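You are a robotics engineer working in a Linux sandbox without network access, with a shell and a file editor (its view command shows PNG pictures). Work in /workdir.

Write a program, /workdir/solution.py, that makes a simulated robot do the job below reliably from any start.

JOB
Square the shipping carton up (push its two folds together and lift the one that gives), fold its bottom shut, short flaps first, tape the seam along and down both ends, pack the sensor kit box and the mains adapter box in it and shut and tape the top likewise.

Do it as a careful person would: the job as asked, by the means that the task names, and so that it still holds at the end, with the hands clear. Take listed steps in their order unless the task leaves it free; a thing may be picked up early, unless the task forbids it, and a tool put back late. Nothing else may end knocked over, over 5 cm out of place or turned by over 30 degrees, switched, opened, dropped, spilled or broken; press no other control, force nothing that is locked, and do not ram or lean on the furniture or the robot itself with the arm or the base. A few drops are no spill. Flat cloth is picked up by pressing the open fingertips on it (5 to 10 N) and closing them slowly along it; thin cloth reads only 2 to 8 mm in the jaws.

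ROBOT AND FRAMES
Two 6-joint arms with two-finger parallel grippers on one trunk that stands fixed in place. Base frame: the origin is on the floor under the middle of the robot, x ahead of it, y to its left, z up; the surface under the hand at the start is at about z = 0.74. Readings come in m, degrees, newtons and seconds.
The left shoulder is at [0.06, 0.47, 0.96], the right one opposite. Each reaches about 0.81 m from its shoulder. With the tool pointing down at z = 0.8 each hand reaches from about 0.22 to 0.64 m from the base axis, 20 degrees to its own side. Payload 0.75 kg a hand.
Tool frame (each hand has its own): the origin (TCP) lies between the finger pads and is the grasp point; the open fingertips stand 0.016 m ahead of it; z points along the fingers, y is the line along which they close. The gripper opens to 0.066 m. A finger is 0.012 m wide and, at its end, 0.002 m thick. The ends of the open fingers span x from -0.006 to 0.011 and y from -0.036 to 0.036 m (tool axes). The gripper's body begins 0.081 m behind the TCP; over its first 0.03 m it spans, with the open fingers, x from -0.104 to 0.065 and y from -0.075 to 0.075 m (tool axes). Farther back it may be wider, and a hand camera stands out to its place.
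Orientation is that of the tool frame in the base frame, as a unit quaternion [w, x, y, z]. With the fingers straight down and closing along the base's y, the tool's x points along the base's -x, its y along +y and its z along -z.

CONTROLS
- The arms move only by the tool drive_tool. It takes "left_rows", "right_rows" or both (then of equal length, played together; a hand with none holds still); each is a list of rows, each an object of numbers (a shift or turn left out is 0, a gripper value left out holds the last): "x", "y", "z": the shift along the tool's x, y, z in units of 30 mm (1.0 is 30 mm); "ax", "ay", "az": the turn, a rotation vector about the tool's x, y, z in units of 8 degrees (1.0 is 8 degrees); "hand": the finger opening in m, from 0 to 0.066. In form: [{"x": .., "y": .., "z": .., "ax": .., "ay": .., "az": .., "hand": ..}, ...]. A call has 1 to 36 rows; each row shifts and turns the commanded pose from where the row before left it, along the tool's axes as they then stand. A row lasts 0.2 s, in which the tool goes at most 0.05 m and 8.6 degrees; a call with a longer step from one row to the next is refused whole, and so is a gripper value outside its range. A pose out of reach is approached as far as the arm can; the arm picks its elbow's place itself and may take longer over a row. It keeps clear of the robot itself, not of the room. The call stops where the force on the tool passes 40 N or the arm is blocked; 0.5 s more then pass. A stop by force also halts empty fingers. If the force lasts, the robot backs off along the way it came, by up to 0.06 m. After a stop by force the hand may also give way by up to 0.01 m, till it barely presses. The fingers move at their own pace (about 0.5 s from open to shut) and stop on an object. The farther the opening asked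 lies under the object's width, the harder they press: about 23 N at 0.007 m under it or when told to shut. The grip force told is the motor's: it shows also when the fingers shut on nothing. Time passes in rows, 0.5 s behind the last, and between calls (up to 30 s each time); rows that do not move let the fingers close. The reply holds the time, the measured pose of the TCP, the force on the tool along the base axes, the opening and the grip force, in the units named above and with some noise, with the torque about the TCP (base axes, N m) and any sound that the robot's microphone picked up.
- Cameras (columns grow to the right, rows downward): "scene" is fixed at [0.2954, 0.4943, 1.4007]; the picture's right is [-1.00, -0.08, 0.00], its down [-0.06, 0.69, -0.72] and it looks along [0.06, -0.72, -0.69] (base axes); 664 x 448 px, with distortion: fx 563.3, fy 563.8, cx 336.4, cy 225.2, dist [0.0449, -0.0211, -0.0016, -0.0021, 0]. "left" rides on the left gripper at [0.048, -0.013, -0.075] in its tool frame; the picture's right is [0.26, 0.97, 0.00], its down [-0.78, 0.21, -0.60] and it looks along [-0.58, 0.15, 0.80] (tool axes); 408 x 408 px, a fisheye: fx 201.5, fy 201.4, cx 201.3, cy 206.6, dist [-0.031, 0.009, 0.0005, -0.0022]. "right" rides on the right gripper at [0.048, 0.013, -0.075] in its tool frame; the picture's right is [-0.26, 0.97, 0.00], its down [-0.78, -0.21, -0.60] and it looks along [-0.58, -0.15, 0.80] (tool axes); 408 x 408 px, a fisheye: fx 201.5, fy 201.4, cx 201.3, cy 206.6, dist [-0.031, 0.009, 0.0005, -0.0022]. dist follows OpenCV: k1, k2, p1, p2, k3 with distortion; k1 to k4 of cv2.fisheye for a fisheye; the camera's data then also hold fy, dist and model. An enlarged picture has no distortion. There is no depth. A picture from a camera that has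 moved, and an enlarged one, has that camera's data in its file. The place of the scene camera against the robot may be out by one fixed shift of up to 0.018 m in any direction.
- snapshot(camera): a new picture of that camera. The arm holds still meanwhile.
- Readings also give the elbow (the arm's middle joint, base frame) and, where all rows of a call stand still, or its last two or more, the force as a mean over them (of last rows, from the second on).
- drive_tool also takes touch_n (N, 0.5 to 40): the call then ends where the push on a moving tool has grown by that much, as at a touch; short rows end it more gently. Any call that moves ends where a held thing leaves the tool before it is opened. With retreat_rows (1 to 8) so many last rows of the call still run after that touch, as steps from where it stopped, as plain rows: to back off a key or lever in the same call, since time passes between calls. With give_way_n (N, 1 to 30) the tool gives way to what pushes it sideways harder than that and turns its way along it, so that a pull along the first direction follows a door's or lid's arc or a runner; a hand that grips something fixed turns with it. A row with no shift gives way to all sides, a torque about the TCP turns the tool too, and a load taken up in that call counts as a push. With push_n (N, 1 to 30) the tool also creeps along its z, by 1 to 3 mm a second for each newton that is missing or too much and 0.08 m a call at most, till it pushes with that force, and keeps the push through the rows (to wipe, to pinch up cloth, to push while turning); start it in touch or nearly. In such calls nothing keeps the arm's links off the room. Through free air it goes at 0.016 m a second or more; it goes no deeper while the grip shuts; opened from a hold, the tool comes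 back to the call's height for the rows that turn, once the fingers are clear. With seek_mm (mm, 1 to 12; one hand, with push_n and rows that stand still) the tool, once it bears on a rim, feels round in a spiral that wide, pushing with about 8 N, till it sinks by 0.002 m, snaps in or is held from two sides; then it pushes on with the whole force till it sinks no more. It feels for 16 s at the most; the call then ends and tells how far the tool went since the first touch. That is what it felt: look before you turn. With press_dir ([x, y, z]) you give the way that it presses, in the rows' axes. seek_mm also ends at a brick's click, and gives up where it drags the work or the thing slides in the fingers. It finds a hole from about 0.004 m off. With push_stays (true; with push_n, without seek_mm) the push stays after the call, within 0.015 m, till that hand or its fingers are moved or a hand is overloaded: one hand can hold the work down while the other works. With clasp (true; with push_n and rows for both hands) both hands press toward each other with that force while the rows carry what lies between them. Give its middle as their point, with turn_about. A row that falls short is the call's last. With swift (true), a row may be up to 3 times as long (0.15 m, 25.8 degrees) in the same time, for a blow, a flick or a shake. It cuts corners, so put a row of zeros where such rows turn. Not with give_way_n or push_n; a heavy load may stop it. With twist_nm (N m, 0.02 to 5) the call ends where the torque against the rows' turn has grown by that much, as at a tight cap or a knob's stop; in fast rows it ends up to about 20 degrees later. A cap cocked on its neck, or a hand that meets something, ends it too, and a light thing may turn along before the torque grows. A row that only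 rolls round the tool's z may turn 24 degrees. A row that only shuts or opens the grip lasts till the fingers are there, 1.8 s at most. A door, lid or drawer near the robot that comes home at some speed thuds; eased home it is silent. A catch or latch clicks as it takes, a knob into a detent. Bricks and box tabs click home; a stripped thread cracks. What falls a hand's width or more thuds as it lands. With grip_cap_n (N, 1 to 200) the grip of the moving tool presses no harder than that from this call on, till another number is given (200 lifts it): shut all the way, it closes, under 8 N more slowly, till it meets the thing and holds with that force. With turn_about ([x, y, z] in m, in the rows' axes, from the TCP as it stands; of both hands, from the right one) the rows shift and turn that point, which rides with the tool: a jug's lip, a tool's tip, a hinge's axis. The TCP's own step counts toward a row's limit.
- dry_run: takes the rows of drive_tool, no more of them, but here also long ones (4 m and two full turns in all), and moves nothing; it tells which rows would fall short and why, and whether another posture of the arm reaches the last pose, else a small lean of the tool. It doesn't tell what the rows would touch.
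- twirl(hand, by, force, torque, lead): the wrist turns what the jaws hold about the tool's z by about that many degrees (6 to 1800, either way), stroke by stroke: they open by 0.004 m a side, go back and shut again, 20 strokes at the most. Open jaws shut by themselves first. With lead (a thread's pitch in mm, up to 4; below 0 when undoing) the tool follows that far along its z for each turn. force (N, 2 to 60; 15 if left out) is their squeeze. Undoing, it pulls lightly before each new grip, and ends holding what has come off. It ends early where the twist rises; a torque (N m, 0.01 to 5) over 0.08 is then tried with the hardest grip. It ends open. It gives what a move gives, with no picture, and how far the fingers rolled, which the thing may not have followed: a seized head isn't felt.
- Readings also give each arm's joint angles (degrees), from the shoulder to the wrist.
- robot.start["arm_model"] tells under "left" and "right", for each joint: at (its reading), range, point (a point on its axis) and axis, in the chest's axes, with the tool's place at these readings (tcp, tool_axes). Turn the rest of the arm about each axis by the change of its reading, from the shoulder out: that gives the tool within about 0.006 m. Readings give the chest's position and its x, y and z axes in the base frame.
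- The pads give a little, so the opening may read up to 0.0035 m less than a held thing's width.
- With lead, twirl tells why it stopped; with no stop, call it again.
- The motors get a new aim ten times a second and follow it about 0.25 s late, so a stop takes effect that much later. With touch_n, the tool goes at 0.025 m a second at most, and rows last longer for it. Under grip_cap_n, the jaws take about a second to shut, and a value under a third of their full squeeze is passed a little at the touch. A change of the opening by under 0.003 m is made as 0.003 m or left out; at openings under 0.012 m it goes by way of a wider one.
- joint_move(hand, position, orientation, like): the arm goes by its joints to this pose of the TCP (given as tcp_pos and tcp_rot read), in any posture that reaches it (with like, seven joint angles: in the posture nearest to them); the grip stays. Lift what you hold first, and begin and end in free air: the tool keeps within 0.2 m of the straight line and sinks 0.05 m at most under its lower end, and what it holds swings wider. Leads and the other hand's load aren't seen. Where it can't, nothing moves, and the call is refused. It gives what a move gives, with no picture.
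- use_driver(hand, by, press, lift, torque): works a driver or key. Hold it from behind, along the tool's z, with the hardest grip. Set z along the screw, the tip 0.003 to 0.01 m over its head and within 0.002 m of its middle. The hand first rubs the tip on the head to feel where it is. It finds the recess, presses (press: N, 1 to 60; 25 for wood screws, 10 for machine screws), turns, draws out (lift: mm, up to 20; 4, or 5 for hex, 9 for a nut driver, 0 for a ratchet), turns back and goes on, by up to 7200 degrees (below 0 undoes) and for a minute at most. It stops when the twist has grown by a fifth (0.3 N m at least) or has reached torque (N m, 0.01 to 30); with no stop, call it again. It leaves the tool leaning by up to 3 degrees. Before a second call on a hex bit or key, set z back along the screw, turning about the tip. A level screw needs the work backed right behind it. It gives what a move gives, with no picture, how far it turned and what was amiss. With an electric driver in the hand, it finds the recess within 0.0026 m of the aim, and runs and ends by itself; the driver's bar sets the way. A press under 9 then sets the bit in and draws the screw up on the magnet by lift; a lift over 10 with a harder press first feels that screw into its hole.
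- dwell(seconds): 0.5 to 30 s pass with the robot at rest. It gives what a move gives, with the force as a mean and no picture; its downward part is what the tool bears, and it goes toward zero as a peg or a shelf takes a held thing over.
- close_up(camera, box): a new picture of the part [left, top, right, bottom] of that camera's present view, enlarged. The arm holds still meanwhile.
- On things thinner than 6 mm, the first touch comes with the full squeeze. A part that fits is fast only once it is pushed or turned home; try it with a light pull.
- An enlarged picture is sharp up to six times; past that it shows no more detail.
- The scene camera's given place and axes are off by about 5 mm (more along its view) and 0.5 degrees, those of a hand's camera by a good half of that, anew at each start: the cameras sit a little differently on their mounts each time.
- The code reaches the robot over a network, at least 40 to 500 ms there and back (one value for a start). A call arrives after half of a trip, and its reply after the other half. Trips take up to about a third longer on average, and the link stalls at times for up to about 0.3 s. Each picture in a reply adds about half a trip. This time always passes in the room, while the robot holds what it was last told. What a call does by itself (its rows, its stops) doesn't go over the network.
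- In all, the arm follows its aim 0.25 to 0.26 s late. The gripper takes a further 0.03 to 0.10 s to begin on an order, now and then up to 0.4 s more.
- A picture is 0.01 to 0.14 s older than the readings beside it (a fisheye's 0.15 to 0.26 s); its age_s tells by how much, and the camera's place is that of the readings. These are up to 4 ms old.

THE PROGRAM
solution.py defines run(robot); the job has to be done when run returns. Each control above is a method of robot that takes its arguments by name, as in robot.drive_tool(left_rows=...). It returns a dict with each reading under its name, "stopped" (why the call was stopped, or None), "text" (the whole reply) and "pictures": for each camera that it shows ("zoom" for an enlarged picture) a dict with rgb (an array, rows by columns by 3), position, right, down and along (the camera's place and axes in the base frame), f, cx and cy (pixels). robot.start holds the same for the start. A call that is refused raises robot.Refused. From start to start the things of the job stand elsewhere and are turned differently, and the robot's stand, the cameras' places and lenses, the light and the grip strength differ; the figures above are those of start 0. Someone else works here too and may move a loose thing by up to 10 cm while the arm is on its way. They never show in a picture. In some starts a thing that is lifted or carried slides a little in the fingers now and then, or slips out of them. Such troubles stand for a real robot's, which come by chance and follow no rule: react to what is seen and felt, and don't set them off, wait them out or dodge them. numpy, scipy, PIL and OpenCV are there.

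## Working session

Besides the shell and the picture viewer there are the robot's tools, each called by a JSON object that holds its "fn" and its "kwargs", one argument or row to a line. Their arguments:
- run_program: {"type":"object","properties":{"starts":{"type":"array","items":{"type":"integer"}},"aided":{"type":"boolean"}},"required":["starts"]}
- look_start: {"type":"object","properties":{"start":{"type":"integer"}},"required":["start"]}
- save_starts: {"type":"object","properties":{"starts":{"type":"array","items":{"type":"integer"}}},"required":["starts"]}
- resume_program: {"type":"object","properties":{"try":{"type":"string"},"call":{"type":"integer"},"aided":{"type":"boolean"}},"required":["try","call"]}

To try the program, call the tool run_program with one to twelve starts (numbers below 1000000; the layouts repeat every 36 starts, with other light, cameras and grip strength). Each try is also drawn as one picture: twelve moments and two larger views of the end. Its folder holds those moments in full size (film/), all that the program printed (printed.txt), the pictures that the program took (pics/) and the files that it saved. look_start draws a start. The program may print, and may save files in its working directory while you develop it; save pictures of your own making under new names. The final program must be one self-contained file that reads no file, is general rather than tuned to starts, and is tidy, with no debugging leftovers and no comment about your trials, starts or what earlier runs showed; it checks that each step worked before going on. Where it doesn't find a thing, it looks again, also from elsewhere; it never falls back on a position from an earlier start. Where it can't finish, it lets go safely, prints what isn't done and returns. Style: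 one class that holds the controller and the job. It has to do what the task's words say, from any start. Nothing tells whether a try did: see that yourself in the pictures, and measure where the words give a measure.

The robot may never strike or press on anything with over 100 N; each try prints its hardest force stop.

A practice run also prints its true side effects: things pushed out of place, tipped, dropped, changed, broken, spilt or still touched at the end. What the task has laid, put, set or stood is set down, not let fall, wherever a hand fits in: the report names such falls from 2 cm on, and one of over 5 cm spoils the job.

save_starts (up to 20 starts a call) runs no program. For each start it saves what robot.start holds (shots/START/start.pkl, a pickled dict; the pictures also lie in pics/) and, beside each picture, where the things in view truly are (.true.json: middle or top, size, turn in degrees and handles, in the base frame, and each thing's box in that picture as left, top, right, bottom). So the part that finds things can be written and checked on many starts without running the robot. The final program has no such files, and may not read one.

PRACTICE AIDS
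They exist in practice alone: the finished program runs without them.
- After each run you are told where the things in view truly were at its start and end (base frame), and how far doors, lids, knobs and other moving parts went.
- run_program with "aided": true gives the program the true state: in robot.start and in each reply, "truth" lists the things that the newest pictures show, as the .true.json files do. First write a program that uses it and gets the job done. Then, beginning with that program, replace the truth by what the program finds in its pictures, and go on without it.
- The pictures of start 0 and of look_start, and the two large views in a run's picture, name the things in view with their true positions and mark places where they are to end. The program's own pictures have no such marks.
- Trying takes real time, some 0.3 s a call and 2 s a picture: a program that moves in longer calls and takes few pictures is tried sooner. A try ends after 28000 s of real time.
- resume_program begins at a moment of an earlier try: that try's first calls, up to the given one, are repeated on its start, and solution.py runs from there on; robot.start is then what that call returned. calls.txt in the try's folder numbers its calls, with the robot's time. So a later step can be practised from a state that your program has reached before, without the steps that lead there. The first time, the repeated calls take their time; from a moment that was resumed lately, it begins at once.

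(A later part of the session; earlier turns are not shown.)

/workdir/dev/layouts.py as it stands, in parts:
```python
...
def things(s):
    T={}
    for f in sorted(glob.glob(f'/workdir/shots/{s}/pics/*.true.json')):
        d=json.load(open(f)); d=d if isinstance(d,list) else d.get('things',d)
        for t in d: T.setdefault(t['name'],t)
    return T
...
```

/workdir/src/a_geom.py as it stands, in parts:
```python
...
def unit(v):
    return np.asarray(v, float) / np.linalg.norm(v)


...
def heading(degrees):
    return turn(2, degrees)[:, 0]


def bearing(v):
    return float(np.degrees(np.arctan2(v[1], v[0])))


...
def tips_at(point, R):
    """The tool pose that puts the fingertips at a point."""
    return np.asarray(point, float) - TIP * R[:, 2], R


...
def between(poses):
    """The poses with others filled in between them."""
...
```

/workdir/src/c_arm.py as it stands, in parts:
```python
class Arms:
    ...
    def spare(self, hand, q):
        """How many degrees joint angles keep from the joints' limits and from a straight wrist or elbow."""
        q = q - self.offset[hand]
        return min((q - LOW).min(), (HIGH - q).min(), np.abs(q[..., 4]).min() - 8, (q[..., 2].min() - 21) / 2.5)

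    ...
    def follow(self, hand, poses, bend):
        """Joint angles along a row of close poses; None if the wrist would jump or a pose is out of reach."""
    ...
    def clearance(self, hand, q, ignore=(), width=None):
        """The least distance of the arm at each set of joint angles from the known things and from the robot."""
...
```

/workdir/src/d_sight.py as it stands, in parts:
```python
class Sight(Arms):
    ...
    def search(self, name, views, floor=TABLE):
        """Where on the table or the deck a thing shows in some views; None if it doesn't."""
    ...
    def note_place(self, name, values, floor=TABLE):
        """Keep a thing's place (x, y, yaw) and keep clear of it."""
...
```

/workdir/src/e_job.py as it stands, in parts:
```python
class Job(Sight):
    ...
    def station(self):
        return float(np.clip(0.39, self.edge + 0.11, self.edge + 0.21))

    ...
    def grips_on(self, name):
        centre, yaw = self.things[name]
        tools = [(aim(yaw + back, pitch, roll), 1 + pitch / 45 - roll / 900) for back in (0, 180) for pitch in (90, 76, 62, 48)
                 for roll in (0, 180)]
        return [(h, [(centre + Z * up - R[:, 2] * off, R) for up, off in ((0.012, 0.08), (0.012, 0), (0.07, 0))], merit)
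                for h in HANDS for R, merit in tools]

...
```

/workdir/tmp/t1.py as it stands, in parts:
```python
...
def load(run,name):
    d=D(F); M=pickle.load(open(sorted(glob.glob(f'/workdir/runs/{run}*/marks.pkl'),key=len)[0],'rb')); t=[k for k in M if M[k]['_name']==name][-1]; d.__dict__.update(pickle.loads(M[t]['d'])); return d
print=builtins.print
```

```bash
cd /workdir && cat src/f_tape.py
```

```text
class Tape(Job):
    # ---- the tape gun

    def gun_choice(self, centre, yaw):
        G = turn(2, yaw)
        options = [("right", [(centre + G @ GRASP + Z * up, turn(2, skew) @ G @ GUN_TOOL) for up in (0.06, 0, 0.06)],
                    0.9 ** abs(skew)) for skew in (0, 3, -3, 6, -6, 9, -9)]
        return self.choose(options, [GUN, "handle", "table", "load"], 0.06, bends=(1,))

    def hold_gun(self, offset, axes):
        self.gun_in_hand = offset, axes
        self.hold("right", GUN, offset, axes, GUN_BALLS)
        self.working_point["right"] = offset + axes @ ROLLER

    def see_gun_in_hand(self):
        """Measure where the gun's origin and its axes lie in the tool's frame."""
        view = dict(self.look("right"), slopes=np.zeros((6, 12)))
        (p, R), (offset, axes) = self.pose("right"), self.gun_in_hand

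        def held(v):
            spin = axes @ rotation(np.radians(v[3:]))
            return offset + axes @ (v[:3] + GRASP) - spin @ GRASP, spin

        values, quality = self.locate([view], lambda v: gun_shape(p + R @ held(v)[0], R @ held(v)[1]),
                                      np.zeros(6), (0.005, 0.001, 0.004, 1.5, 6, 2))
        if 'DRAW' in globals(): self._hand = values * (1000, 1000, 1000, 1, 1, 1), quality
        return held(values) if quality > 0.45 else self.gun_in_hand

    def close_on_handle(self, way):
        self.go(0.015, right=blend(way[0], way[1], 0.6))
        self.settle("right")
        self.go(0.01, right=way[1])
        self.settle("right")
        self.grip(right=0)
        if abs(self.opening("right") - 0.0215) > 0.004:
            self.release("right", 0.06)
            raise Trouble("the grip on the tape gun missed")
        del self.solids[GUN], self.solids["handle"]

    def take_gun(self):
        for _ in range(4):
            self.approach(self.gun_choice(*self.things[GUN]), grip=0.06)
            if self.recheck(GUN, [self.look("right")]) < 0.02:
                break
        self.note("pick " + GUN)
        hand, way = self.gun_choice(*self.things[GUN])[:2]
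        self.gun_home = self.gun_home or self.things[GUN]
        require(hand and self.lie == "face up", "the tape gun can't be gripped as it lies")
        self.close_on_handle(way)
        self.hold_gun(-GUN_TOOL.T @ GRASP, GUN_TOOL.T)
        self.go(0.015, right=way[2])

    def return_gun(self):
        """Lay the gun back. Its head droops in the fingers, and is turned level again as it meets the table."""
        centre, yaw = self.gun_home
        way = self.approach(self.gun_choice(centre, yaw))["right"]
        self.note("gun over")
        self.go(0.008, right=way[1], push={"right": -2 * Z})
        self.release("right", 0.06)
        self.note_place(GUN, (*centre[:2], yaw))
        self.gun_home = None
        self.go(0.015, right=way[2], push={"right": np.zeros(3)})

    def lay_gun_flat(self):
        """Tip a gun that stands on its edge onto its side with a fingertip, face up if there is room."""
        centre, yaw = self.things[GUN]
        G = turn(2, yaw) @ LIES[self.lie][0]
        top = vec(*(centre + G @ ROLL)[:2], TABLE + 0.095)
        options = [("right", [tips_at(top + side * G[:, 2] * off + Z * up, aim(bearing(top - self.shoulder["right"]), pitch))
                              for off, up in ((0.055, 0.05), (0.055, 0), (-0.035, 0), (-0.035, 0.06))], merit)
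                   for (side, merit), pitch in product(((1, 1), (-1, 0.3)), (80, 60, 45))]
        way = self.approach(self.choose(options, [GUN, "handle"], 0), grip=0)["right"]
        self.go(0.008, right=way[1:])

    def hang_gun(self):
        """Lift the gun by the end of its handle, so that it swings down between the fingers."""
        for _ in range(2):
            centre, yaw = self.things[GUN]
            G = turn(2, yaw) @ LIES[self.lie][0]
            end, options = centre + G @ TAIL, []
            for back, pitch, inward in product((0, 180), (90, 72, 55), (0, 0.08, 0.16)):
                R, upright = aim(yaw + back, pitch), aim(yaw + back, 90)
                top = end + unit((self.shoulder["right"] + 0.3 * X - end) * (1, 1, 0)) * inward + Z * 0.29
                options.append(("right", [(end - 0.07 * R[:, 2], R), (end, R), (end + 0.2 * Z, R), (top, upright)], pitch / 90 - inward))
            way = self.approach(self.choose(options, [GUN, "handle", "table"], 0.06), grip=0.06)["right"]
            if self.recheck(GUN, [self.look("right")]) < 0.006:
                break
        self.close_on_handle(way)
        side = np.sign(G[:, 1] @ way[1][1][:, 1])
        axes = np.column_stack([Z, side * Y, -side * X])
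        self.hold_gun(-axes @ TAIL, axes)
        self.go(0.012, right=way[2:])

    def lay_hanging_gun(self):
        """Set the hanging gun's nose on the table near its place, and lower its handle so that it lies face up."""
        (centre, yaw), options = self.gun_home, []
        for nearer, turned in product((0.02, 0.06, 0.1), (0, 12, -12)):
            G = turn(2, yaw + turned)
            nose = centre + G @ (NOSE - nearer * X)
            R = G @ turn(1, 90) @ self.gun_in_hand[1].T
            way = [(nose + G @ turn(1, angle) @ (TAIL - NOSE) + Z * up, R)
                   for angle, up in ((85, 0.025), (85, 0), (70, 0), (52, 0), (34, 0), (16, 0), (0, 0), (0, 0.08))]
            options.append(("right", way, 1 - nearer - abs(turned) / 200))
        way = self.approach(self.choose(options, ["load", "table"], 0.06))["right"]
        self.note("gun hangs")
        self.go(0.01, right=way[1:-1], push={"right": -2 * Z})
        self.release("right", 0.06)
        self.go(0.015, right=way[-1], push={"right": np.zeros(3)})

    def put_gun_back(self):
        """Lay the gun back in its place, from the hand or from wherever it has fallen."""
        for _ in range(8):
            if not self.gun_home:
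                return
            if "right" in self.held:
                hanging = self.gun_in_hand[1][2, 0] > 0.99
                self.lay_hanging_gun() if hanging else self.return_gun()
                continue
            self.find(GUN, self.overview("right"))
            self.note("gun found")
            if not self.lie.startswith("face"):
                self.lay_gun_flat()
            elif self.lie == "face up" and self.gun_choice(*self.things[GUN])[3] > 3:
                self.take_gun()
            else:
                self.hang_gun()
        require(not self.gun_home, "the tape gun isn't back in its place")

    # ---- taping

    def roller_at(self, along, up, lean):
        """The right hand's pose with the roller's axle at a place over the seam and the handle leaning ahead."""
        t, w = self.carton[1].T[:2]
        offset, axes = self.gun_in_hand
        tool = rotation(w * np.radians(lean)) @ np.column_stack([-Z, -t, w]) @ axes.T
        return self.spot(along, self.steer, up) - tool @ (offset + axes @ ROLLER), tool

    def holding_choice(self):
        """A way for the left hand to press both long flaps down, then to move aside and hold the carton by its rim."""
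        yaw = self.place[2] + 180
        ways = [[tips_at(self.spot(along, across, HIGH_HINGE + SKIN + up), aim(yaw + swing, pitch))
                 for along, across, up, swing, pitch in ((0.01, 0, 0.08, 0, first), (0.01, 0, 0.04, 0, first), (0.01, 0, 0, 0, first),
                                                         (0.01, 0, 0.03, 0, first), (0.07, -0.03, 0.048, 0, first),
                                                         (0.055, -0.052, 0.033, -48, 45), (0.055, -0.052, 0, -48, 45),
                                                         (0.055, -0.06, 0.05, -48, 45))] for first in (50, 57, 44)]
        return self.on_carton("left", ways, 0.06, [1, 0.9, 0.8])

    def taping_choice(self):
        way = [self.roller_at(*stage[:3]) for stage in TAPE_START + TAPE_ON + TAPE_OFF + TAPE_END + TAPE_CLEAR]
        return self.choose([("right", way, 1)], ["carton", *FLAPS], 0.02, bends=(1,))

    def taping_place(self):
        """The place and turn of the carton at which both arms can best tape it."""
        start, best = self.place.copy(), (0, None)
        sagged = GUN_TOOL.T @ turn(1, 10)
        self.gun_in_hand = -sagged @ GRASP, sagged
        for yaw, y, x in product((127, 122, 132), (-0.155, -0.135, -0.175), self.station() + vec(0, 0.025, -0.025)):
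            self.place_carton(self.stance, x, y, yaw)
            score = min(self.taping_choice()[3], self.holding_choice()[3], 8)
            if score > best[0]:
                score = min(score, *(choice[3] for choice in self.carry_choices(start, self.place, 0.01)))
                if 'DRAW' in globals(): print('   station', self.place, round(score, 1))
                best = max(best, (score, (x, y, yaw)), key=lambda option: option[0])
            if best[0] >= 8:
                break
        self.place_carton(self.stance, *start)
        if best[1] is None:
            raise Trouble("no room to tape the carton")
        return best[1]

    def roll(self, stages):
        """Take the roller through its stages. While the tape hangs on the carton, only a lost gun ends this."""
        t, bend = self.carton[1][:, 0], np.sign(self.target["right"][4])
        for along, up, lean, ahead, upward in stages:
            for change in (0, -2, 2, -4, 4, -7, 7):
                try:
                    self.go(0.006, right=self.roller_at(along, up, lean + change), push={"right": ahead * t + upward * Z})
                    break
                except Trouble:
                    require(not self.has_lost("right"), "the tape gun has slipped out")
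                    if self.inverse("right", self.roller_at(along, up, lean + change), bend) is not None:
                        break
            self.note(f"roll {along} {up} {lean} {change}")

    def follow_seam(self, stages):
        """Roll through stages, and steer the roller back to the seam after each; tells how far it ends beside it."""
        for stage in stages:
            self.roll([stage])
            (offset, axes), (p, R) = self.see_gun_in_hand(), self.pose("right")
            along, aside, _ = (p + R @ (offset + axes @ ROLLER) - self.carton[0]) @ self.carton[1]
            self.steer = np.clip(self.steer - 0.6 * aside, -0.02, 0.02)
            self.note(f"steer {aside * 1000:.0f} {self.steer * 1000:.0f}")
            if along < stage[0] - 0.045:
                self.shift(0.012, right=0.14 * Z)
                raise Trouble("the roller is stuck")
        return abs(aside)

    def lay_strip(self):
        """Lay one strip up the right end, along the seam and down the left end; tells whether it is in one piece."""
        self.approach(self.taping_choice(), exactly=False)
        self.confirm_carton("left")
        hold = self.approach(self.holding_choice(), grip=0.06)["left"]
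        self.go(0.01, left=hold[1])
        self.go(0.008, left=hold[2], push={"left": -10 * Z})
        self.place_carton(self.stance, *self.place, near=90, far=90)
        self.note("held")
        self.hold_gun(*self.see_gun_in_hand())
        self.roll(TAPE_START[:1])
        self.settle("right")
        self.follow_seam(TAPE_START[1:])
        self.heard = ""
        self.follow_seam(TAPE_ON)
        self.go(0.015, left=hold[3], push={"left": np.zeros(3)})
        self.go(0.015, {"left": 0}, left=hold[4:6])
        self.go(0.008, left=hold[6], push={"left": -11 * Z})
        self.mark('mid')
        self.follow_seam(TAPE_OFF)
        whole = "snap" not in self.heard
        for _ in range(3):
            if self.follow_seam(TAPE_END) < 0.009:
                break
        self.mark('laid')
        return whole

    def cut(self):
        """Lean the gun back onto its blade and draw it away; the roll is heard if the tape still hangs on."""
        for more in (0, 3, 6):
            self.roll([(along, up, lean - more, *push) for along, up, lean, *push in TAPE_CUT])
            self.heard = ""
            self.roll(TAPE_CLEAR[:1])
            if "rip" not in self.heard.rpartition("snap")[2]:
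                break
        self.roll(TAPE_CLEAR[1:])
        self.shift(0.015, left=Z * 0.05)

    def shows_tape(self, views):
        """Whether the tape's colour lies on both long flaps all along the seam, and down both ends."""
        seam = [(along, HIGH_HINGE + SKIN, across) for along in np.linspace(-0.09, 0.09, 5) for across in (-0.008, 0.008)]
        ends = [(side * (LONG + SKIN), up, 0) for side in (-1, 1) for up in (0.035, 0.02)]
        points = np.array([[self.spot(along, across, up) for across in (on, -0.05, 0.05)] for along, up, on in seam + ends])
        amber = [tints(view, points)[..., 2] @ (1, -0.5, -0.5) * in_sight(view, points[:, 0]) for view in views]
        if 'DRAW' in globals(): print('   tape', np.max(amber, 0).round(2))
        return np.max(amber, 0).min() > 0.12

    def tape(self):
        if not self.strip_laid:
            self.steer = 0.0
            self.carry(self.taping_place())
            self.mark('carried')
            self.take_gun()
            whole = self.lay_strip()
            self.cut()
            self.strip_laid = whole
        self.put_gun_back()
        views = self.see_carton()
        whole, self.strip_laid = self.strip_laid, False
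        require(whole, "the tape was cut short")
        require(min(self.flaps["near"], self.flaps["far"]) > 68 and self.shows_tape(views), "the tape doesn't lie right")

    # ---- the job

    def recover(self):
        """After a mishap, get both hands free and empty, and see how things stand."""
        lost = [(h, thing["name"]) for h, thing in self.held.items() if self.has_lost(h)]
        for hand, name in lost:
            self.release(hand)
        self.back_off()
        for hand in [h for h, thing in self.held.items() if thing["name"] in BOXES]:
            self.put_on_deck(hand)
        self.put_gun_back()
        if self.stance in ("inverted", "upright"):
            self.see_carton()
        for name in self.things.keys() & BOXES.keys() - self.solids.keys() - self.packed:
            self.find(name)

    def succeeds(self, what, step):
        for attempt in range(5):
            try:
                if attempt:
                    self.recover()
                step()
                return True
            except Trouble as trouble:
                print(f"Could not {what}: {trouble}.")
                self.note("trouble")
        with suppress(Trouble):
            self.recover()
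        return False

    def steps(self):
        return [("look over the table", self.survey),
                (f"set the {ADAPTER} aside", partial(self.park, ADAPTER)),
                (f"set the {KIT} aside", partial(self.park, KIT)),
                ("square the carton up", self.square_up),
                ("stand it on its top", self.stand_up),
                ("fold its bottom shut", self.shut_bottom),
                ("tape its bottom", self.tape),
                ("turn it over", self.turn_over),
                (f"pack the {ADAPTER}", partial(self.pack, ADAPTER)),
                (f"pack the {KIT}", partial(self.pack, KIT)),
                ("fold its top shut", self.shut_top),
                ("tape its top", self.tape)]

    def work(self):
        steps = self.steps()
        while steps and self.succeeds(*steps[0]):
            self.mark(steps[0][0])
            del steps[0]
        for hand in HANDS:
            with suppress(Trouble):
                self.stand_by(hand)
        print("Not done: " + "; ".join(what for what, _ in steps) + "." if steps else "The carton is packed and taped.")
```

```bash
cd /workdir && cat dev/all.py dev/harness.py dev/aid.py dev/offline.py tmp/ed.py tmp/t1.py; cat solution.py
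```

```text
import builtins
def print(*a,**k):
    with open('log.txt','a') as f: builtins.print(*a,file=f,**k)
for f in ('src/a_geom','src/b_see','src/c_arm','src/d_sight','src/e_job','src/f_tape','dev/harness','dev/aid'): exec(compile(open(f'/workdir/{f}.py').read(),f'/workdir/{f}.py','exec'))
import traceback
NAMES='survey parkA parkK popped stood shut1 taped1 flipped A K shut2 taped2'.split()
class D(Aid,DevMixin,Tape):
    def do(d,first=None,upto=None):
        "first = first step to run"
        S=list(zip(NAMES,d.steps()))
        try:
            for n,(what,f) in S[NAMES.index(first) if first else 0:NAMES.index(upto)+1 if upto else None]:
                if not d.succeeds(what,f): print('GAVE UP',n); break
                d.mark(n)
            else:
                if not upto: d.stand_by(*HANDS); print('ALL DONE')
        except Exception: print(''.join(traceback.format_exc().splitlines(True)[-9:]))
        d.save()
# dev-only helpers, exec'd after the src files
import pickle,glob,os,sys,time
np.set_printoptions(precision=4,suppress=True,linewidth=220)
OUT=[]
def DRAW(views,counts,D,M):
  k=0; OUT.clear()
  for view,n in zip(views,counts):
    im=cv2.resize(np.clip(view['colour'][:,:,::-1]-12,0,255).astype('u1'),None,fx=2,fy=2,interpolation=cv2.INTER_CUBIC)
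    if n:
      for (a,b,_),nn,dd,mm in zip(*view['drawn'],D[k:k+n],M[k:k+n]):
        a,b=(a*0.75+b*0.25+nn*dd+0.25)*2,(b*0.75+a*0.25+nn*dd+0.25)*2
        cv2.line(im,tuple((a*16).astype(int)),tuple((b*16).astype(int)),(0,255,0) if mm>0.3 else (255,0,255),1,cv2.LINE_AA,4)
    OUT.append(im); k+=n
TN={GUN:'red tape gun'}
def packtruth(T):
    b=T['shipping carton back wall']['centre']; l=T['shipping carton left wall']['centre']
    y=bearing(vec(*b)-l); c=vec(*b)-heading(y)*0.075
    return vec(c[0],c[1],y)
class DevMixin:
    _n=0
    def dev_init(s,src=None):
        s._truth={}; s._marks={}; s._views=[]; s._note(s.robot.start); s._t0=time.time()
        if src:
            M=pickle.load(open(sorted(glob.glob(f'/workdir/runs/{src}*/marks.pkl'),key=len)[0],'rb')); t=min(M,key=lambda k:abs(k-s.robot.start['time_s']))
            print('restored',M[t]['_name'],t,s.robot.start['time_s']); s.__dict__.update(pickle.loads(M[t]['d'])); s._marks={k:v for k,v in M.items() if k<=t}
            pickle.dump(s._marks,open('marks.pkl','wb'))
    def _note(s,r):
        for t in r.get('truth',[]) or []: s._truth[t['name']]=dict(t,_n=s._n)
    def call(s,name,**k):
        s._n+=1
        r=super().call(name,**k); s._note(r)
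        ex=[l for l in r['text'].split('\n') if l and not l.startswith(('time_s','left_','right_','chest','left joints allow','right joints allow','stops so far')) and name not in ('close_up','snapshot','dry_run','joint_move')]
        if ex and not (all(l.startswith('heard: rip') and 'snap' not in l for l in ex)): print(f'  !![{s._n}]',' / '.join(ex)[:200])
        return r
    def look(s,hand):
        v=super().look(hand); v['n']=s._n
        s._views.append(dict(v,colour=np.clip(v['colour']-12+0.5,0,255).astype('u1'),truth=dict(s._truth),stance=getattr(s,'stance',None)))
        return v
    def save(s): pickle.dump(s._views,open('views.pkl','wb'))
    def mark(s,name):
        d={k:v for k,v in s.__dict__.items() if k not in('robot','state','_marks','_views','_t0','verbose') and not callable(v)}; d['_w']={h:s.opening(h) for h in HANDS}
        s._marks[s.state['time_s']]={'_name':name,'d':pickle.dumps(d)}
        pickle.dump(s._marks,open('marks.pkl','wb')); s.save(); print(f'== MARK {name} call {s._n} t={s.state["time_s"]} real={time.time()-s._t0:.0f}')
    def show(s,tag='',hs=HANDS):
        for h in ([hs] if isinstance(hs,str) else hs):
            p,R=s.pose(h); pc,Rc=s.goal(h)
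            print(f"[{s._n}] {tag} {h[0]} tip={s.tips(h).round(3)} dp={((p-pc)*1000).round()} F={np.round(s.state[h+'_force'])} w={s.opening(h)} q={s.joints(h).round()}")
    def T(s,k): return s._truth['shipping carton '+k] if 'shipping carton '+k in s._truth else s._truth[k]
    def tbox(s):
        W={k:s._truth.get(f'shipping carton {k} wall') for k in('left','right','back')}
        if not (W['left'] and W['right']): return np.zeros(3),0
        a,b=vec(*W['left']['centre']),vec(*W['right']['centre'])
        return (a+b)/2,bearing(a-b)
    def fl(s,tag='',snap=True):
        if 'truth' not in s.state and not s._truth: return
        if snap: s.call('snapshot',camera='scene')
        g=lambda k:s._truth.get('shipping carton '+k,{}).get('now',-99)
        c,y=s.tbox()
        part='top' if getattr(s,'stance','')=='upright' else 'bottom'
        print(f"[{s._n}] {tag} wall {g('left wall'):.0f}",*[f"{k[0]}{g(f'{k} {part} flap'):.0f}" for k in('left','right','front','back')],f"c={c.round(3)} yaw={y:.0f} tilt={s._truth.get('shipping carton',{}).get('tilt')}",end='')
    def true_place(s,name):
        if name==PACK: return packtruth(s._truth)
        t=s._truth[TN.get(name,name)]; return vec(*(t['handles'][0] if name==GUN else t['centre'])[:2],t['yaw'])
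    def err(s,name):
        try:
            c,y=s.things[name]; t=s.true_place(name); return f"{name[:6]} err {((c[:2]-t[:2])*1000).round()} {wrap(y-t[2],180 if name in BOXES else 360):.1f}"
        except KeyError: return name+' ?'
    def zoom(s,P,half=70,cam='scene'):
        sys.path.insert(0,'/workdir/dev'); import lib
        if cam!='scene' or not hasattr(s,'_scene'):
            c=s.call('snapshot',camera=cam)['pictures'][cam]
            if cam=='scene': s._scene=c
        else: c=s._scene
        H,W=c['rgb'].shape[:2]; u=lib.project(c,np.array(P))[0]; hx=half*W/H
        u=np.clip(u,[hx,half],[W-1-hx,H-1-half])
        return s.call('close_up',camera=cam,box=[int(b) for b in (u[0]-hx,u[1]-half,u[0]+hx,u[1]+half)])['pictures']['zoom']
class Aid:
    verbose=()
    use_truth=True
    def note(s,tag):
        if tag.startswith('pick '): print('  ',s.err(tag[5:])); return
        if tag=='trouble': print('   at call',s._n,s.state['time_s'],[l.split(', in ')[1].split()[0] for l in traceback.format_exc().split('\n') if ', in ' in l][1:]); return
        if tag=='pack': print('  ',s.err(PACK),s.things[PACK][0][:2],round(s.things[PACK][1])); return
        if not any(tag.startswith(v) for v in s.verbose): return
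        if tag.startswith('gun'): s.call('snapshot',camera='scene'); g=s.T('red tape gun'); print(tag,g['centre'],g['handles'],g['yaw'],g['tilt'],s.state['right_force']); return
        if tag.startswith('roll'): return s.true_roller(tag)
        if tag.startswith('steer'): print('        ',tag,' '.join(f'{x:.0f}' for x in s._hand[0]),round(s._hand[1],2)); return
        s.fl(tag); print('      ',*[f"{h[0]} dp={((s.pose(h)[0]-s.goal(h)[0])*1000).round()} F={np.round(s.state[h+'_force'])} w={s.opening(h)}" for h in HANDS])
        if tag.startswith('lower'): b=s._truth[tag[6:]]; print('    box',((vec(*b['centre'])-s.carton[0])@s.carton[1]*1000).round(),b['tilt'])
    def true_carton(s,stance=None,T=None,near=None):
        T=T or s._truth; stance=stance or s.stance; near=s.place[2] if near is None else near
        g=lambda k,f='centre':np.array(T['shipping carton '+k][f])
        t=g('left wall')-g('right wall'); c=(g('left wall')+g('right wall'))/2; yaw=bearing(t)
        swap=abs(wrap(yaw-near))>90; yaw=near+wrap(yaw-near,180)
        part='top' if stance=='upright' else 'bottom'
        a={k:float(T.get(f'shipping carton {k} {part} flap',{}).get('now',np.nan)) for k in('left','right','front','back')}
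        front=(g('back wall')-c)@heading(yaw+90)<0 if stance!='lying' else True
        b=g('back wall')-c; sh=np.degrees(np.arcsin(np.clip(b@heading(yaw)/WIDE,-1,1)))*(-1 if front else 1)
        return vec(c[0],c[1],yaw,sh,a['right' if swap else 'left'],a['left' if swap else 'right'],a['front' if front else 'back'],a['back' if front else 'front'])
    def seen(s,values,quality,guess):
        q=np.round(quality if len(quality)<4 else [len(quality),max(quality)],2)
        try: t=s.true_carton()
        except KeyError: print(f'[{s._n}] {s.stance[:3]}',values.round(3)[:2],values[2:].round().astype(int),q); return
        k=vec(1000,1000,1,1,1,1,1,1); I=lambda v:' '.join(f'{x:.0f}' for x in v)
        print(f'[{s._n}] {s.stance[:3]} true {I(t*k)} | guess {I(((guess-t)*k)[:3])} | fit {I((values-t)*k)}',q)
        s._views[-1]['carton']=(s.stance,guess,t)
    def true_gun(s):
        from scipy.optimize import least_squares
        s.call('snapshot',camera='scene'); g=s.T('red tape gun'); H=vec(*g['handles'][0]); p,R=s.pose('right'); G0=R@s.gun_in_hand[1]
        def res(v):
            G=rotation(v)@G0
            return np.r_[(G@(0.0933,0.0172,0)-(vec(*g['centre'])-H))/0.0005,(np.degrees(np.arccos(G[2,2]))-g['tilt'])/0.4,wrap(bearing(G[:,0])-g['yaw'])*np.hypot(*G[:2,0])/0.4,v/0.1]
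        return H,rotation(least_squares(res,np.zeros(3)).x)@G0,G0
    def true_roller(s,tag=''):
        H,G,G0=s.true_gun(); p,R=s.pose('right')
        r=H+G@ROLLER; nom=p+R@s.working_point['right']; c,y=s.tbox(); C=turn(2,s.place[2]+wrap(y-s.place[2],180))
        I=lambda v:' '.join(f'{x:.0f}' for x in v)
        print(f'[{s._n}]',tag[5:],'| true',I((r-c)@C*1000),'axle t,z',I(np.degrees(G[:,2]@C)[[0,2]]),'| read',I((nom-s.carton[0])@s.carton[1]*1000),'axle',I(np.degrees(G0[:,2]@s.carton[1])[[0,2]]),'| piv',I(np.degrees(rotvec(G0.T@G))),'F',I(vec(*s.state['right_force'])@C),'car',I((c-s.carton[0])@C*1000),round(wrap(y-s.place[2],180)),s.heard[getattr(s,'_h',0):]); s._h=len(s.heard)
# dry check of solution.py with a perfectly tracking stand-in: offline.py RUN MARK  |  offline.py start N
import sys,glob,pickle,os,numpy as np
from scipy.spatial.transform import Rotation
os.makedirs('/tmp/off',exist_ok=True); os.chdir('/tmp/off')
G={'__name__':'sol'}; exec(open('/workdir/solution.py').read(),G)
Arms=G.get('Arms') or G['Packer']; HANDS=G['HANDS']
S0=pickle.load(open('/workdir/shots/0/start.pkl','rb'))
class Fake:
    Refused=RuntimeError
    def __init__(s):
        s.start=S0; s.a=Arms.__new__(Arms); s.a.offset={h:np.zeros(6) for h in HANDS}; s.a.shoulder={h:np.array([0.06,0.47*G['SIDE'][h],0.96]) for h in HANDS}
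        if sys.argv[1]=='start':
            sys.path.insert(0,'/workdir/dev'); import layouts
            st=pickle.load(open(f'/workdir/shots/{sys.argv[2]}/start.pkl','rb')); s.t=0; s.truth=list(layouts.things(int(sys.argv[2])).values())
            s.q={h:np.array(st[h+'_joint angles'])[[0,1,3,4,5,6]] for h in HANDS}; s.cmd={h:s.a.forward(h,s.q[h]) for h in HANDS}; s.w={h:0.066 for h in HANDS}
        else:
            M=pickle.load(open(glob.glob(f'/workdir/runs/{sys.argv[1]}*/marks.pkl')[0],'rb')); s.t=[k for k in M if M[k]['_name']==sys.argv[2]][-1]
            d=pickle.loads(M[s.t]['d']); s.q={h:d['target'][h]-d['offset'][h] for h in HANDS}; s.cmd=dict(d['command']); s.truth=list(d['_truth'].values()); s.w=d.get('_w',{h:0.0 for h in HANDS})
        s.start=s.reply()
    def reply(s):
        r={'time_s':s.t,'stopped':None,'text':'','truth':s.truth,'pictures':{**S0['pictures'],'zoom':S0['pictures']['scene']}}
        for h in HANDS:
            p,R=s.cmd[h]; x,y,z,w=Rotation.from_matrix(R).as_quat()
            r.update({h+'_tcp_pos':list(p),h+'_tcp_rot':[w,x,y,z],h+'_force':[0,0,0],h+'_wrist_torque':[0,0,0],h+'_grip_width':s.w[h],h+'_gripper_force':0,h+'_joint angles':list(np.insert(s.q[h],2,0))})
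        return r
    def drive_tool(s,**k):
        for h in HANDS:
            for row in k.get(h+'_rows',[]):
                p,R=s.cmd[h]; g=lambda *n:np.array([row.get(i,0) for i in n])
                assert np.linalg.norm(g('x','y','z'))*0.03<=0.05 and np.linalg.norm(g('ax','ay','az'))*8<=8.6
                s.cmd[h]=p+R@g('x','y','z')*0.03,R@Rotation.from_rotvec(np.radians(g('ax','ay','az')*8)).as_matrix(); s.w[h]=row.get('hand',s.w[h])
                o=[q for b in(1,-1) if (q:=s.a.inverse(h,s.cmd[h],b)) is not None]
                if o: s.q[h]=min(o,key=lambda q:np.abs(q-s.q[h]).sum())
        s.t+=0.5+0.2*max(len(k.get(h+'_rows',[])) for h in HANDS); return s.reply()
    def __getattr__(s,n): return lambda **k:s.reply()
G['OFFLINE']=True
if 'D' in G and len(sys.argv)>3:
    D=G['D']; F=Fake(); d=D(F); d.dev_init(sys.argv[1])
    d.recheck=lambda n,v:0; d.find=lambda n,v=():None; d.see_gun_in_hand=lambda:None; d.locate=lambda v,s,g,sp:(np.array(g,float),1); d.mark=lambda n:print('mark',n,round(F.t))
    d.look=lambda h:None; d.seen=lambda *a:None; d.note=lambda t:None; d.save=lambda:None
    def grip(**k):
        for h,w in k.items():
            near=min((n for n in d.things if n!=G['PACK']),key=lambda n:np.linalg.norm(d.things[n][0]-d.tips(h)))
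            F.w[h]=w if w>0.04 else 0.0215 if near==G['GUN'] else G['BOXES'][near][1]
        d.state=F.reply()
    d.grip=grip; d.do(sys.argv[2],sys.argv[3]); sys.exit()
G['run'](Fake())
def sub(path, pairs):
    s=open(path).read()
    for a,b in pairs:
        assert s.count(a)==1,(path,a,s.count(a))
        s=s.replace(a,b)
    open(path,'w').write(s)
def swap(path,start,end,new):
    s=open(path).read(); a=s.index(start); b=s.index(end,a) if end else len(s)
    open(path,'w').write(s[:a]+new+s[b:])
A,B,C,S,J,T=['src/'+n+'.py' for n in ('a_geom','b_see','c_arm','d_sight','e_job','f_tape')]
import pickle,glob
exec(open('/workdir/dev/all.py').read())
class F: start=pickle.load(open('/workdir/shots/0/start.pkl','rb'))
def load(run,name):
    d=D(F); M=pickle.load(open(sorted(glob.glob(f'/workdir/runs/{run}*/marks.pkl'),key=len)[0],'rb')); t=[k for k in M if M[k]['_name']==name][-1]; d.__dict__.update(pickle.loads(M[t]['d'])); return d
print=builtins.print
exec(open('/workdir/dev/all.py').read())
def run(robot):
    d=D(robot); d.dev_init('094_start1'); d.verbose=tuple('roll steer'.split())
    d.packed={KIT,ADAPTER}; d.succeeds=lambda w,f:(f(),1)
    d.do('taped2','taped2')
    
```

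```bash
cd /workdir && ls runs | tail -30 && cat runs/*_start24/log.txt | tail -30; cat dev/layouts.py; python -c "import pyflakes" 
```

```text
080_start9
081_start9
082_start9
083_start9
084_start9
085_start9
086_start9
087_start9
088_start9
089_start9
090_start9
091_start9
092_start9
093_start9
094_start0
094_start1
094_start12
094_start17
094_start24
094_start3
094_start30
094_start7
095_start12
096_start1
097_start1
098_start1
099_start1
100_start30
101_start1
102_start1
import json,glob,numpy as np,cv2,sys
sys.path.insert(0,'/workdir/dev')
def things(s):
    T={}
    for f in sorted(glob.glob(f'/workdir/shots/{s}/pics/*.true.json')):
        d=json.load(open(f)); d=d if isinstance(d,list) else d.get('things',d)
        for t in d: T.setdefault(t['name'],t)
    return T
if __name__=='__main__':
    names={}
    for s in range(36):
        T=things(s)
        for k in T: names.setdefault(k,[]).append(s)
    for k,v in names.items():
        if 'carton' in k and 'leaflet' not in k: continue
        t=things(v[0])[k]; print(k,len(v),{a:b for a,b in t.items() if a in('centre','size','yaw','foot_top_z','top_z','tilt')})cat: 'runs/*_start24/log.txt': No such file or directory
Traceback (most recent call last):
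  File "<string>", line 1, in <module>
    import pyflakes
ModuleNotFoundError: No module named 'pyflakes'
```

```bash
cd /workdir && ls runs/094_start24 runs/094_start24/*/ | head -30; find runs/094_start24 -name log.txt | xargs cat | head -40; python dev/layouts.py
```

```text
runs/094_start24:
calls.txt
film
film.png
marks.pkl
pics
printed.txt
solution.py
views.pkl

runs/094_start24/film/:
00_0s.png
01_6s.png
02_20s.png
03_25s.png
04_35s.png
05_47s.png
06_53s.png
07_64s.png
08_74s.png
09_79s.png
10_90s.png
11_93s.png

runs/094_start24/pics/:
000_left.json
000_left.png
000_right.json
000_right.png
000_scene.json
sensor kit box 36 {'centre': [0.477, 0.026, 0.76], 'size': [0.11, 0.054, 0.04], 'yaw': 50.0, 'tilt': 0, 'foot_top_z': [0.74, 0.78]}
mains adapter box 36 {'centre': [0.329, 0.071, 0.76], 'size': [0.082, 0.05, 0.04], 'yaw': -134.0, 'tilt': 0, 'foot_top_z': [0.74, 0.78]}
red tape gun 8 {'centre': [0.502, -0.491, 0.769], 'size': [0.307, 0.125, 0.058], 'yaw': 17.0, 'tilt': 0, 'foot_top_z': [0.74, 0.798]}
blue patch lead 30 {'centre': [0.313, 0.172, 0.743], 'top_z': 0.746}
blue patch plug 30 {'centre': [0.422, 0.148, 0.746], 'size': [0.012, 0.012, 0.046], 'yaw': -90.0, 'tilt': 90, 'foot_top_z': [0.74, 0.752]}
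burnt power module 5 {'centre': [0.34, 0.84, 0.749], 'size': [0.058, 0.037, 0.019], 'yaw': -84.0, 'tilt': 0, 'foot_top_z': [0.74, 0.759]}
long thumb nut 5 {'centre': [0.34, 0.956, 0.797], 'size': [0.025, 0.025, 0.034], 'yaw': -90.0, 'tilt': 0, 'foot_top_z': [0.78, 0.814]}
green patch plug 5 {'centre': [0.422, 0.454, 0.746], 'size': [0.012, 0.012, 0.046], 'yaw': -90.0, 'tilt': 90, 'foot_top_z': [0.74, 0.752]}
green patch lead 3 {'centre': [0.313, 0.43, 0.743], 'top_z': 0.746}
black patch plug 17 {'centre': [0.422, 0.352, 0.746], 'size': [0.012, 0.012, 0.046], 'yaw': -90.0, 'tilt': 90, 'foot_top_z': [0.74, 0.752]}
black patch lead 11 {'centre': [0.313, 0.376, 0.743], 'top_z': 0.746}
module cooler 1 {'centre': [0.341, 0.95, 0.788], 'size': [0.112, 0.044, 0.028], 'yaw': -90.0, 'tilt': 0, 'foot_top_z': [0.774, 0.802]}
```

```bash
cd /workdir && cat runs/094_start24/printed.txt | head -40
```

```text
== MARK survey call 22 t=34.6 real=41
   recheck mains adapter box [ 0.3371  0.105  16.7263] 0.85
   mains  err [-7. -2.] -0.3
== MARK parkA call 43 t=68.5 real=75
Could not set the sensor kit box aside: no hand can reach.
   at call 52 84.7 ['park', 'draw_nearer', 'approach']
Could not set the sensor kit box aside: no hand can reach.
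   at call 55 89.2 ['park', 'draw_nearer', 'approach']
Could not set the sensor kit box aside: no hand can reach.
   at call 58 93.0 ['park', 'draw_nearer', 'approach']
Could not set the sensor kit box aside: no hand can reach.
   at call 58 93.0 ['park', 'draw_nearer', 'approach']
Could not set the sensor kit box aside: no hand can reach.
   at call 58 93.0 ['park', 'draw_nearer', 'approach']
GAVE UP parkK
```

View /workdir/runs/094_start24/film.png

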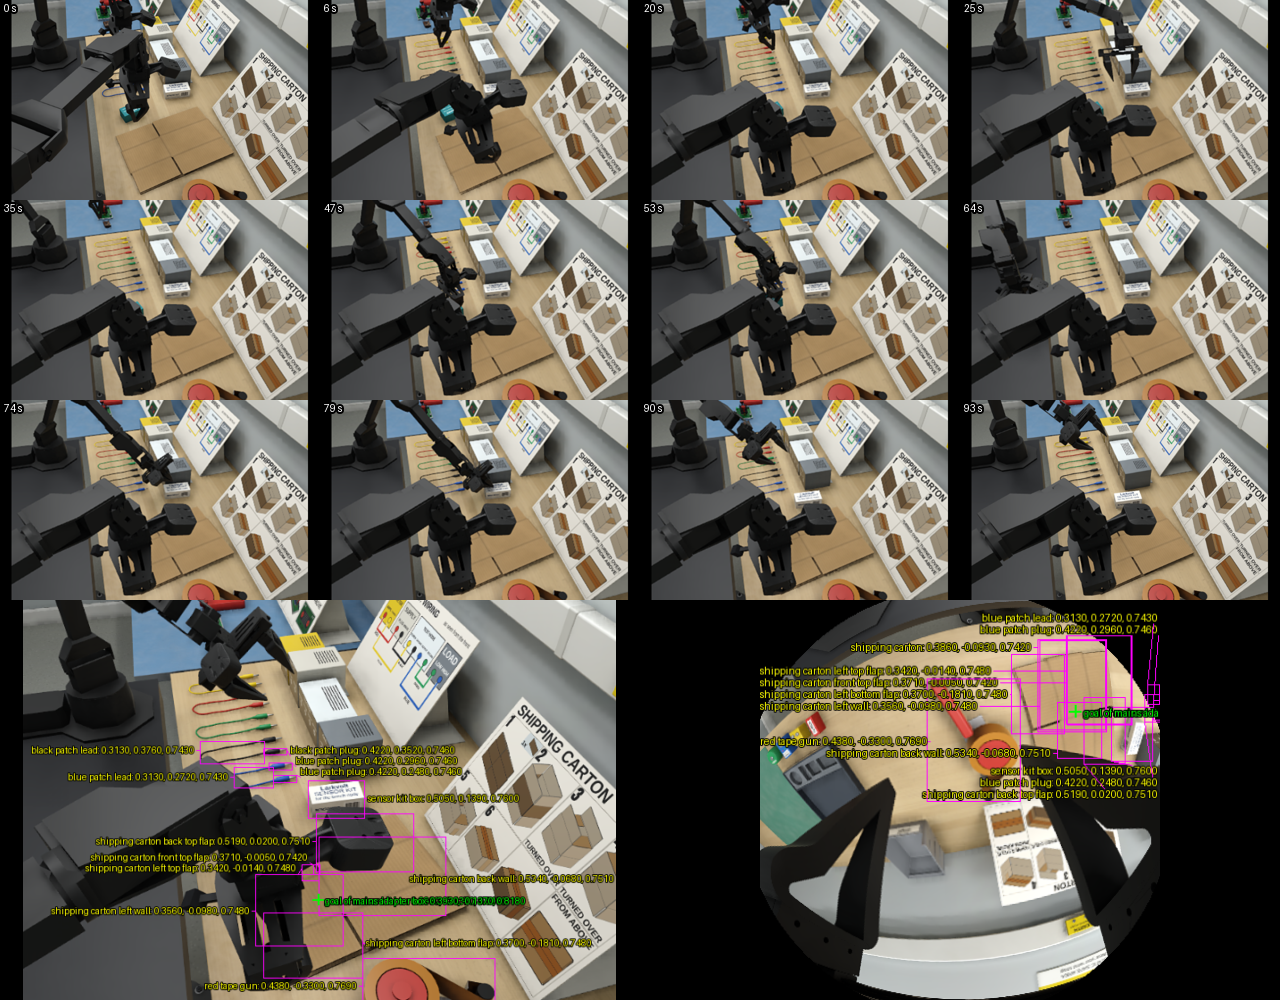

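```bash
cd /workdir && cat > tmp/k1.py <<'E'
exec(open('/workdir/tmp/t1.py').read())
d=load('094_start24','parkA')
V=pickle.load(open('runs/094_start24/views.pkl','rb'))
T=V[-1]['truth']; print(T[KIT], d.things)
for k,s in d.solids.items(): print(k,s[0],s[1])
print(d.edge,d.station())
d.note_place(KIT,(*T[KIT]['centre'][:2],T[KIT]['yaw']))
name=KIT
for h,way,m in d.grips_on(name):
    for bend in (1,-1):
        p=d.follow(h,between(way),bend)
        if p is not None:
            print(h,way[0][1][:,2].round(2),bend,round(d.spare(h,p),1),{k:round(1000*d.clearance(h,p,['mate']+[n for n in d.solids if n!=k],0.066).min()) for k in d.solids if k!=name and d.clearance(h,p,['mate']+[n for n in d.solids if n!=k],0.066).min()<0.008})
centre, yaw = d.things[name]
pull = 0.08 * unit(vec(d.station(), 0.05, centre[2]) - centre)
for h in HANDS:
    point = centre + Z * 0.02 + heading(yaw) * 0.015 * np.sign(heading(yaw) @ pull)
    for swing, pitch, roll in product((0, -25, 25), (47, 55, 70), (90, -90)):
        R = aim(bearing(point - d.shoulder[h]) + swing, pitch, roll)
        moves = (Z * 0.04, 0 * Z, pull, pull + Z * 0.05)
        way=[tips_at(point + move, R) for move in moves]
        for bend in (1,-1):
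            p=d.follow(h,between(way),bend)
            if p is not None:
                print(h,swing,pitch,roll,bend,round(d.spare(h,p),1),{k:round(1000*d.clearance(h,p,['mate']+[n for n in d.solids if n!=k],0).min()) for k in d.solids if k!=name and d.clearance(h,p,['mate']+[n for n in d.solids if n!=k],0).min()<0.008})
E
python -W ignore tmp/k1.py
```

```text
{'name': 'sensor kit box', 'centre': [0.505, 0.139, 0.76], 'size': [0.11, 0.054, 0.04], 'yaw': -5.0, 'tilt': 0, 'foot_top_z': [0.74, 0.78], '_n': 52} {'flat carton': (array([ 0.4532, -0.0818,  0.747 ]), np.float64(9.714858124476649)), 'tape gun': (array([ 0.3495, -0.3733,  0.769 ]), np.float64(15.28906679545537)), 'sensor kit box': (array([0.5533, 0.1842, 0.76  ]), np.float64(174.59893890899292)), 'mains adapter box': (array([0.1  , 0.08 , 0.853]), -30.00000000000003)}
deck [-0.13   0.     0.633] [0.3 0.8 0.2]
flat carton [ 0.4532 -0.0818  0.747 ] [0.18  0.125 0.007]
tape gun [ 0.4962 -0.3145  0.769 ] [0.086  0.0635 0.029 ]
handle [ 0.3495 -0.3733  0.769 ] [0.07  0.015 0.02 ]
sensor kit box [0.5533 0.1842 0.76  ] [0.055 0.027 0.02 ]
clutter 14 [ 0.525  -0.7675  0.74  ] [0.215  0.0475 0.13  ]
clutter 26 [ 0.435  -0.7025  0.74  ] [0.215  0.0425 0.13  ]
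clutter 46 [ 0.885  -0.6225  0.74  ] [0.215  0.0625 0.13  ]
clutter 102 [ 0.87   -0.3275  0.74  ] [0.215  0.0475 0.13  ]
clutter 151 [ 0.88   -0.1525  0.74  ] [0.215  0.1175 0.13  ]
clutter 172 [0.88  0.025 0.74 ] [0.215 0.045 0.13 ]
clutter 206 [0.74  0.225 0.74 ] [0.215 0.015 0.13 ]
clutter 223 [0.72 0.27 0.74] [0.215 0.055 0.13 ]
clutter 243 [0.74   0.3625 0.74  ] [0.215  0.0625 0.13  ]
clutter 291 [0.76   0.5325 0.74  ] [0.215  0.1325 0.13  ]
back [0.845 0.    0.74 ] [0.15 0.8  0.31]
mains adapter box [0.1   0.08  0.853] [0.041 0.025 0.02 ]
0.19499999999999995 0.39
left [ 0. -0. -1.] 1 13.5 {'clutter 206': 0, 'clutter 223': -1}
left [ 0. -0. -1.] 1 13.5 {'clutter 206': 0, 'clutter 223': -1}
left [ 0.24 -0.02 -0.97] 1 21.1 {'clutter 223': 4}
left [ 0.24 -0.02 -0.97] -1 5.3 {'clutter 223': 4}
left [ 0.24 -0.02 -0.97] 1 21.1 {'clutter 223': 4}
left [ 0.24 -0.02 -0.97] -1 5.3 {'clutter 223': 4}
left [ 0.47 -0.04 -0.88] 1 21.1 {}
left [ 0.47 -0.04 -0.88] -1 23.3 {}
left [ 0.47 -0.04 -0.88] 1 21.1 {}
left [ 0.47 -0.04 -0.88] -1 23.3 {}
left [ 0.67 -0.06 -0.74] 1 16.4 {}
left [ 0.67 -0.06 -0.74] -1 21.5 {}
left [ 0.67 -0.06 -0.74] 1 16.4 {}
left [ 0.67 -0.06 -0.74] -1 21.5 {}
left [-0.  0. -1.] 1 13.5 {'clutter 206': 0, 'clutter 223': -1}
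left [-0.  0. -1.] 1 13.5 {'clutter 206': 0, 'clutter 223': -1}
left 0 70 90 1 21.0 {'clutter 223': 6}
left 0 70 -90 1 21.0 {'clutter 206': -2, 'clutter 223': -9}
left -25 47 90 -1 9.9 {'clutter 223': -10}
left -25 47 -90 1 4.8 {'clutter 206': -21, 'clutter 223': -33}
left -25 55 90 1 4.2 {'clutter 206': 6, 'clutter 223': -14}
left -25 55 90 -1 9.3 {'clutter 206': 6, 'clutter 223': -14}
left -25 55 -90 1 4.2 {'clutter 206': -23, 'clutter 223': -23}
left -25 55 -90 -1 8.2 {'clutter 206': -23, 'clutter 223': -23}
left -25 70 90 1 22.5 {'clutter 206': -3, 'clutter 223': -9}
left -25 70 90 -1 0.5 {'clutter 206': -3, 'clutter 223': -9}
left -25 70 -90 1 22.5 {'clutter 206': -9, 'clutter 223': -9}
left -25 70 -90 -1 0.5 {'clutter 206': -9, 'clutter 223': -9}
left 25 47 90 1 11.7 {}
left 25 47 90 -1 3.8 {}
left 25 47 -90 1 3.8 {}
left 25 47 -90 -1 16.8 {}
left 25 55 90 1 11.8 {}
left 25 55 -90 -1 16.9 {}
left 25 70 90 1 26.1 {}
left 25 70 90 -1 9.6 {}
left 25 70 -90 1 26.1 {}
left 25 70 -90 -1 9.6 {}
```

```bash
cd /workdir && cat > tmp/k2.py <<'E'
exec(open('/workdir/tmp/t1.py').read())
LOUD=1
d=load('094_start24','parkA')
V=pickle.load(open('runs/094_start24/views.pkl','rb'))
print([v['n'] for v in V])
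v=dict(V[-1],colour=V[-1]['colour'].astype('f4')+12)
print(d.search(KIT,[v]))
cv2.imwrite('tmp/o.png',cv2.resize(V[-1]['colour'][:,:,::-1],None,fx=2,fy=2))
E
python -W ignore tmp/k2.py; sed -n 40,60p runs/094_start24/calls.txt | cut -c1-150
```

```text
[3, 5, 8, 10, 12, 14, 17, 19, 21, 26, 52]
   search sensor kit box face up [ 0.6677  0.0432 -0.8328] 0.53 0.38
   search sensor kit box face up [ 0.7115  0.0547 -1.4825] 0.51 0.4
   search sensor kit box face up [ 0.6385  0.0273 87.2249] 0.46 0.41
[ 0.7115  0.0547 -1.4825]
40 62.8 s drive_tool
41 63.7 s drive_tool
42 65.4 s drive_tool
43 68.5 s drive_tool
44 74.0 s drive_tool
45 75.1 s drive_tool
46 76.2 s drive_tool
47 77.2 s drive_tool
48 79.1 s drive_tool
49 81.8 s drive_tool
50 83.5 s drive_tool
51 84.7 s drive_tool
52 84.9 s snapshot
53 86.6 s drive_tool
54 87.9 s drive_tool
55 89.2 s drive_tool
56 90.5 s drive_tool
57 91.8 s drive_tool
58 93.0 s drive_tool
```

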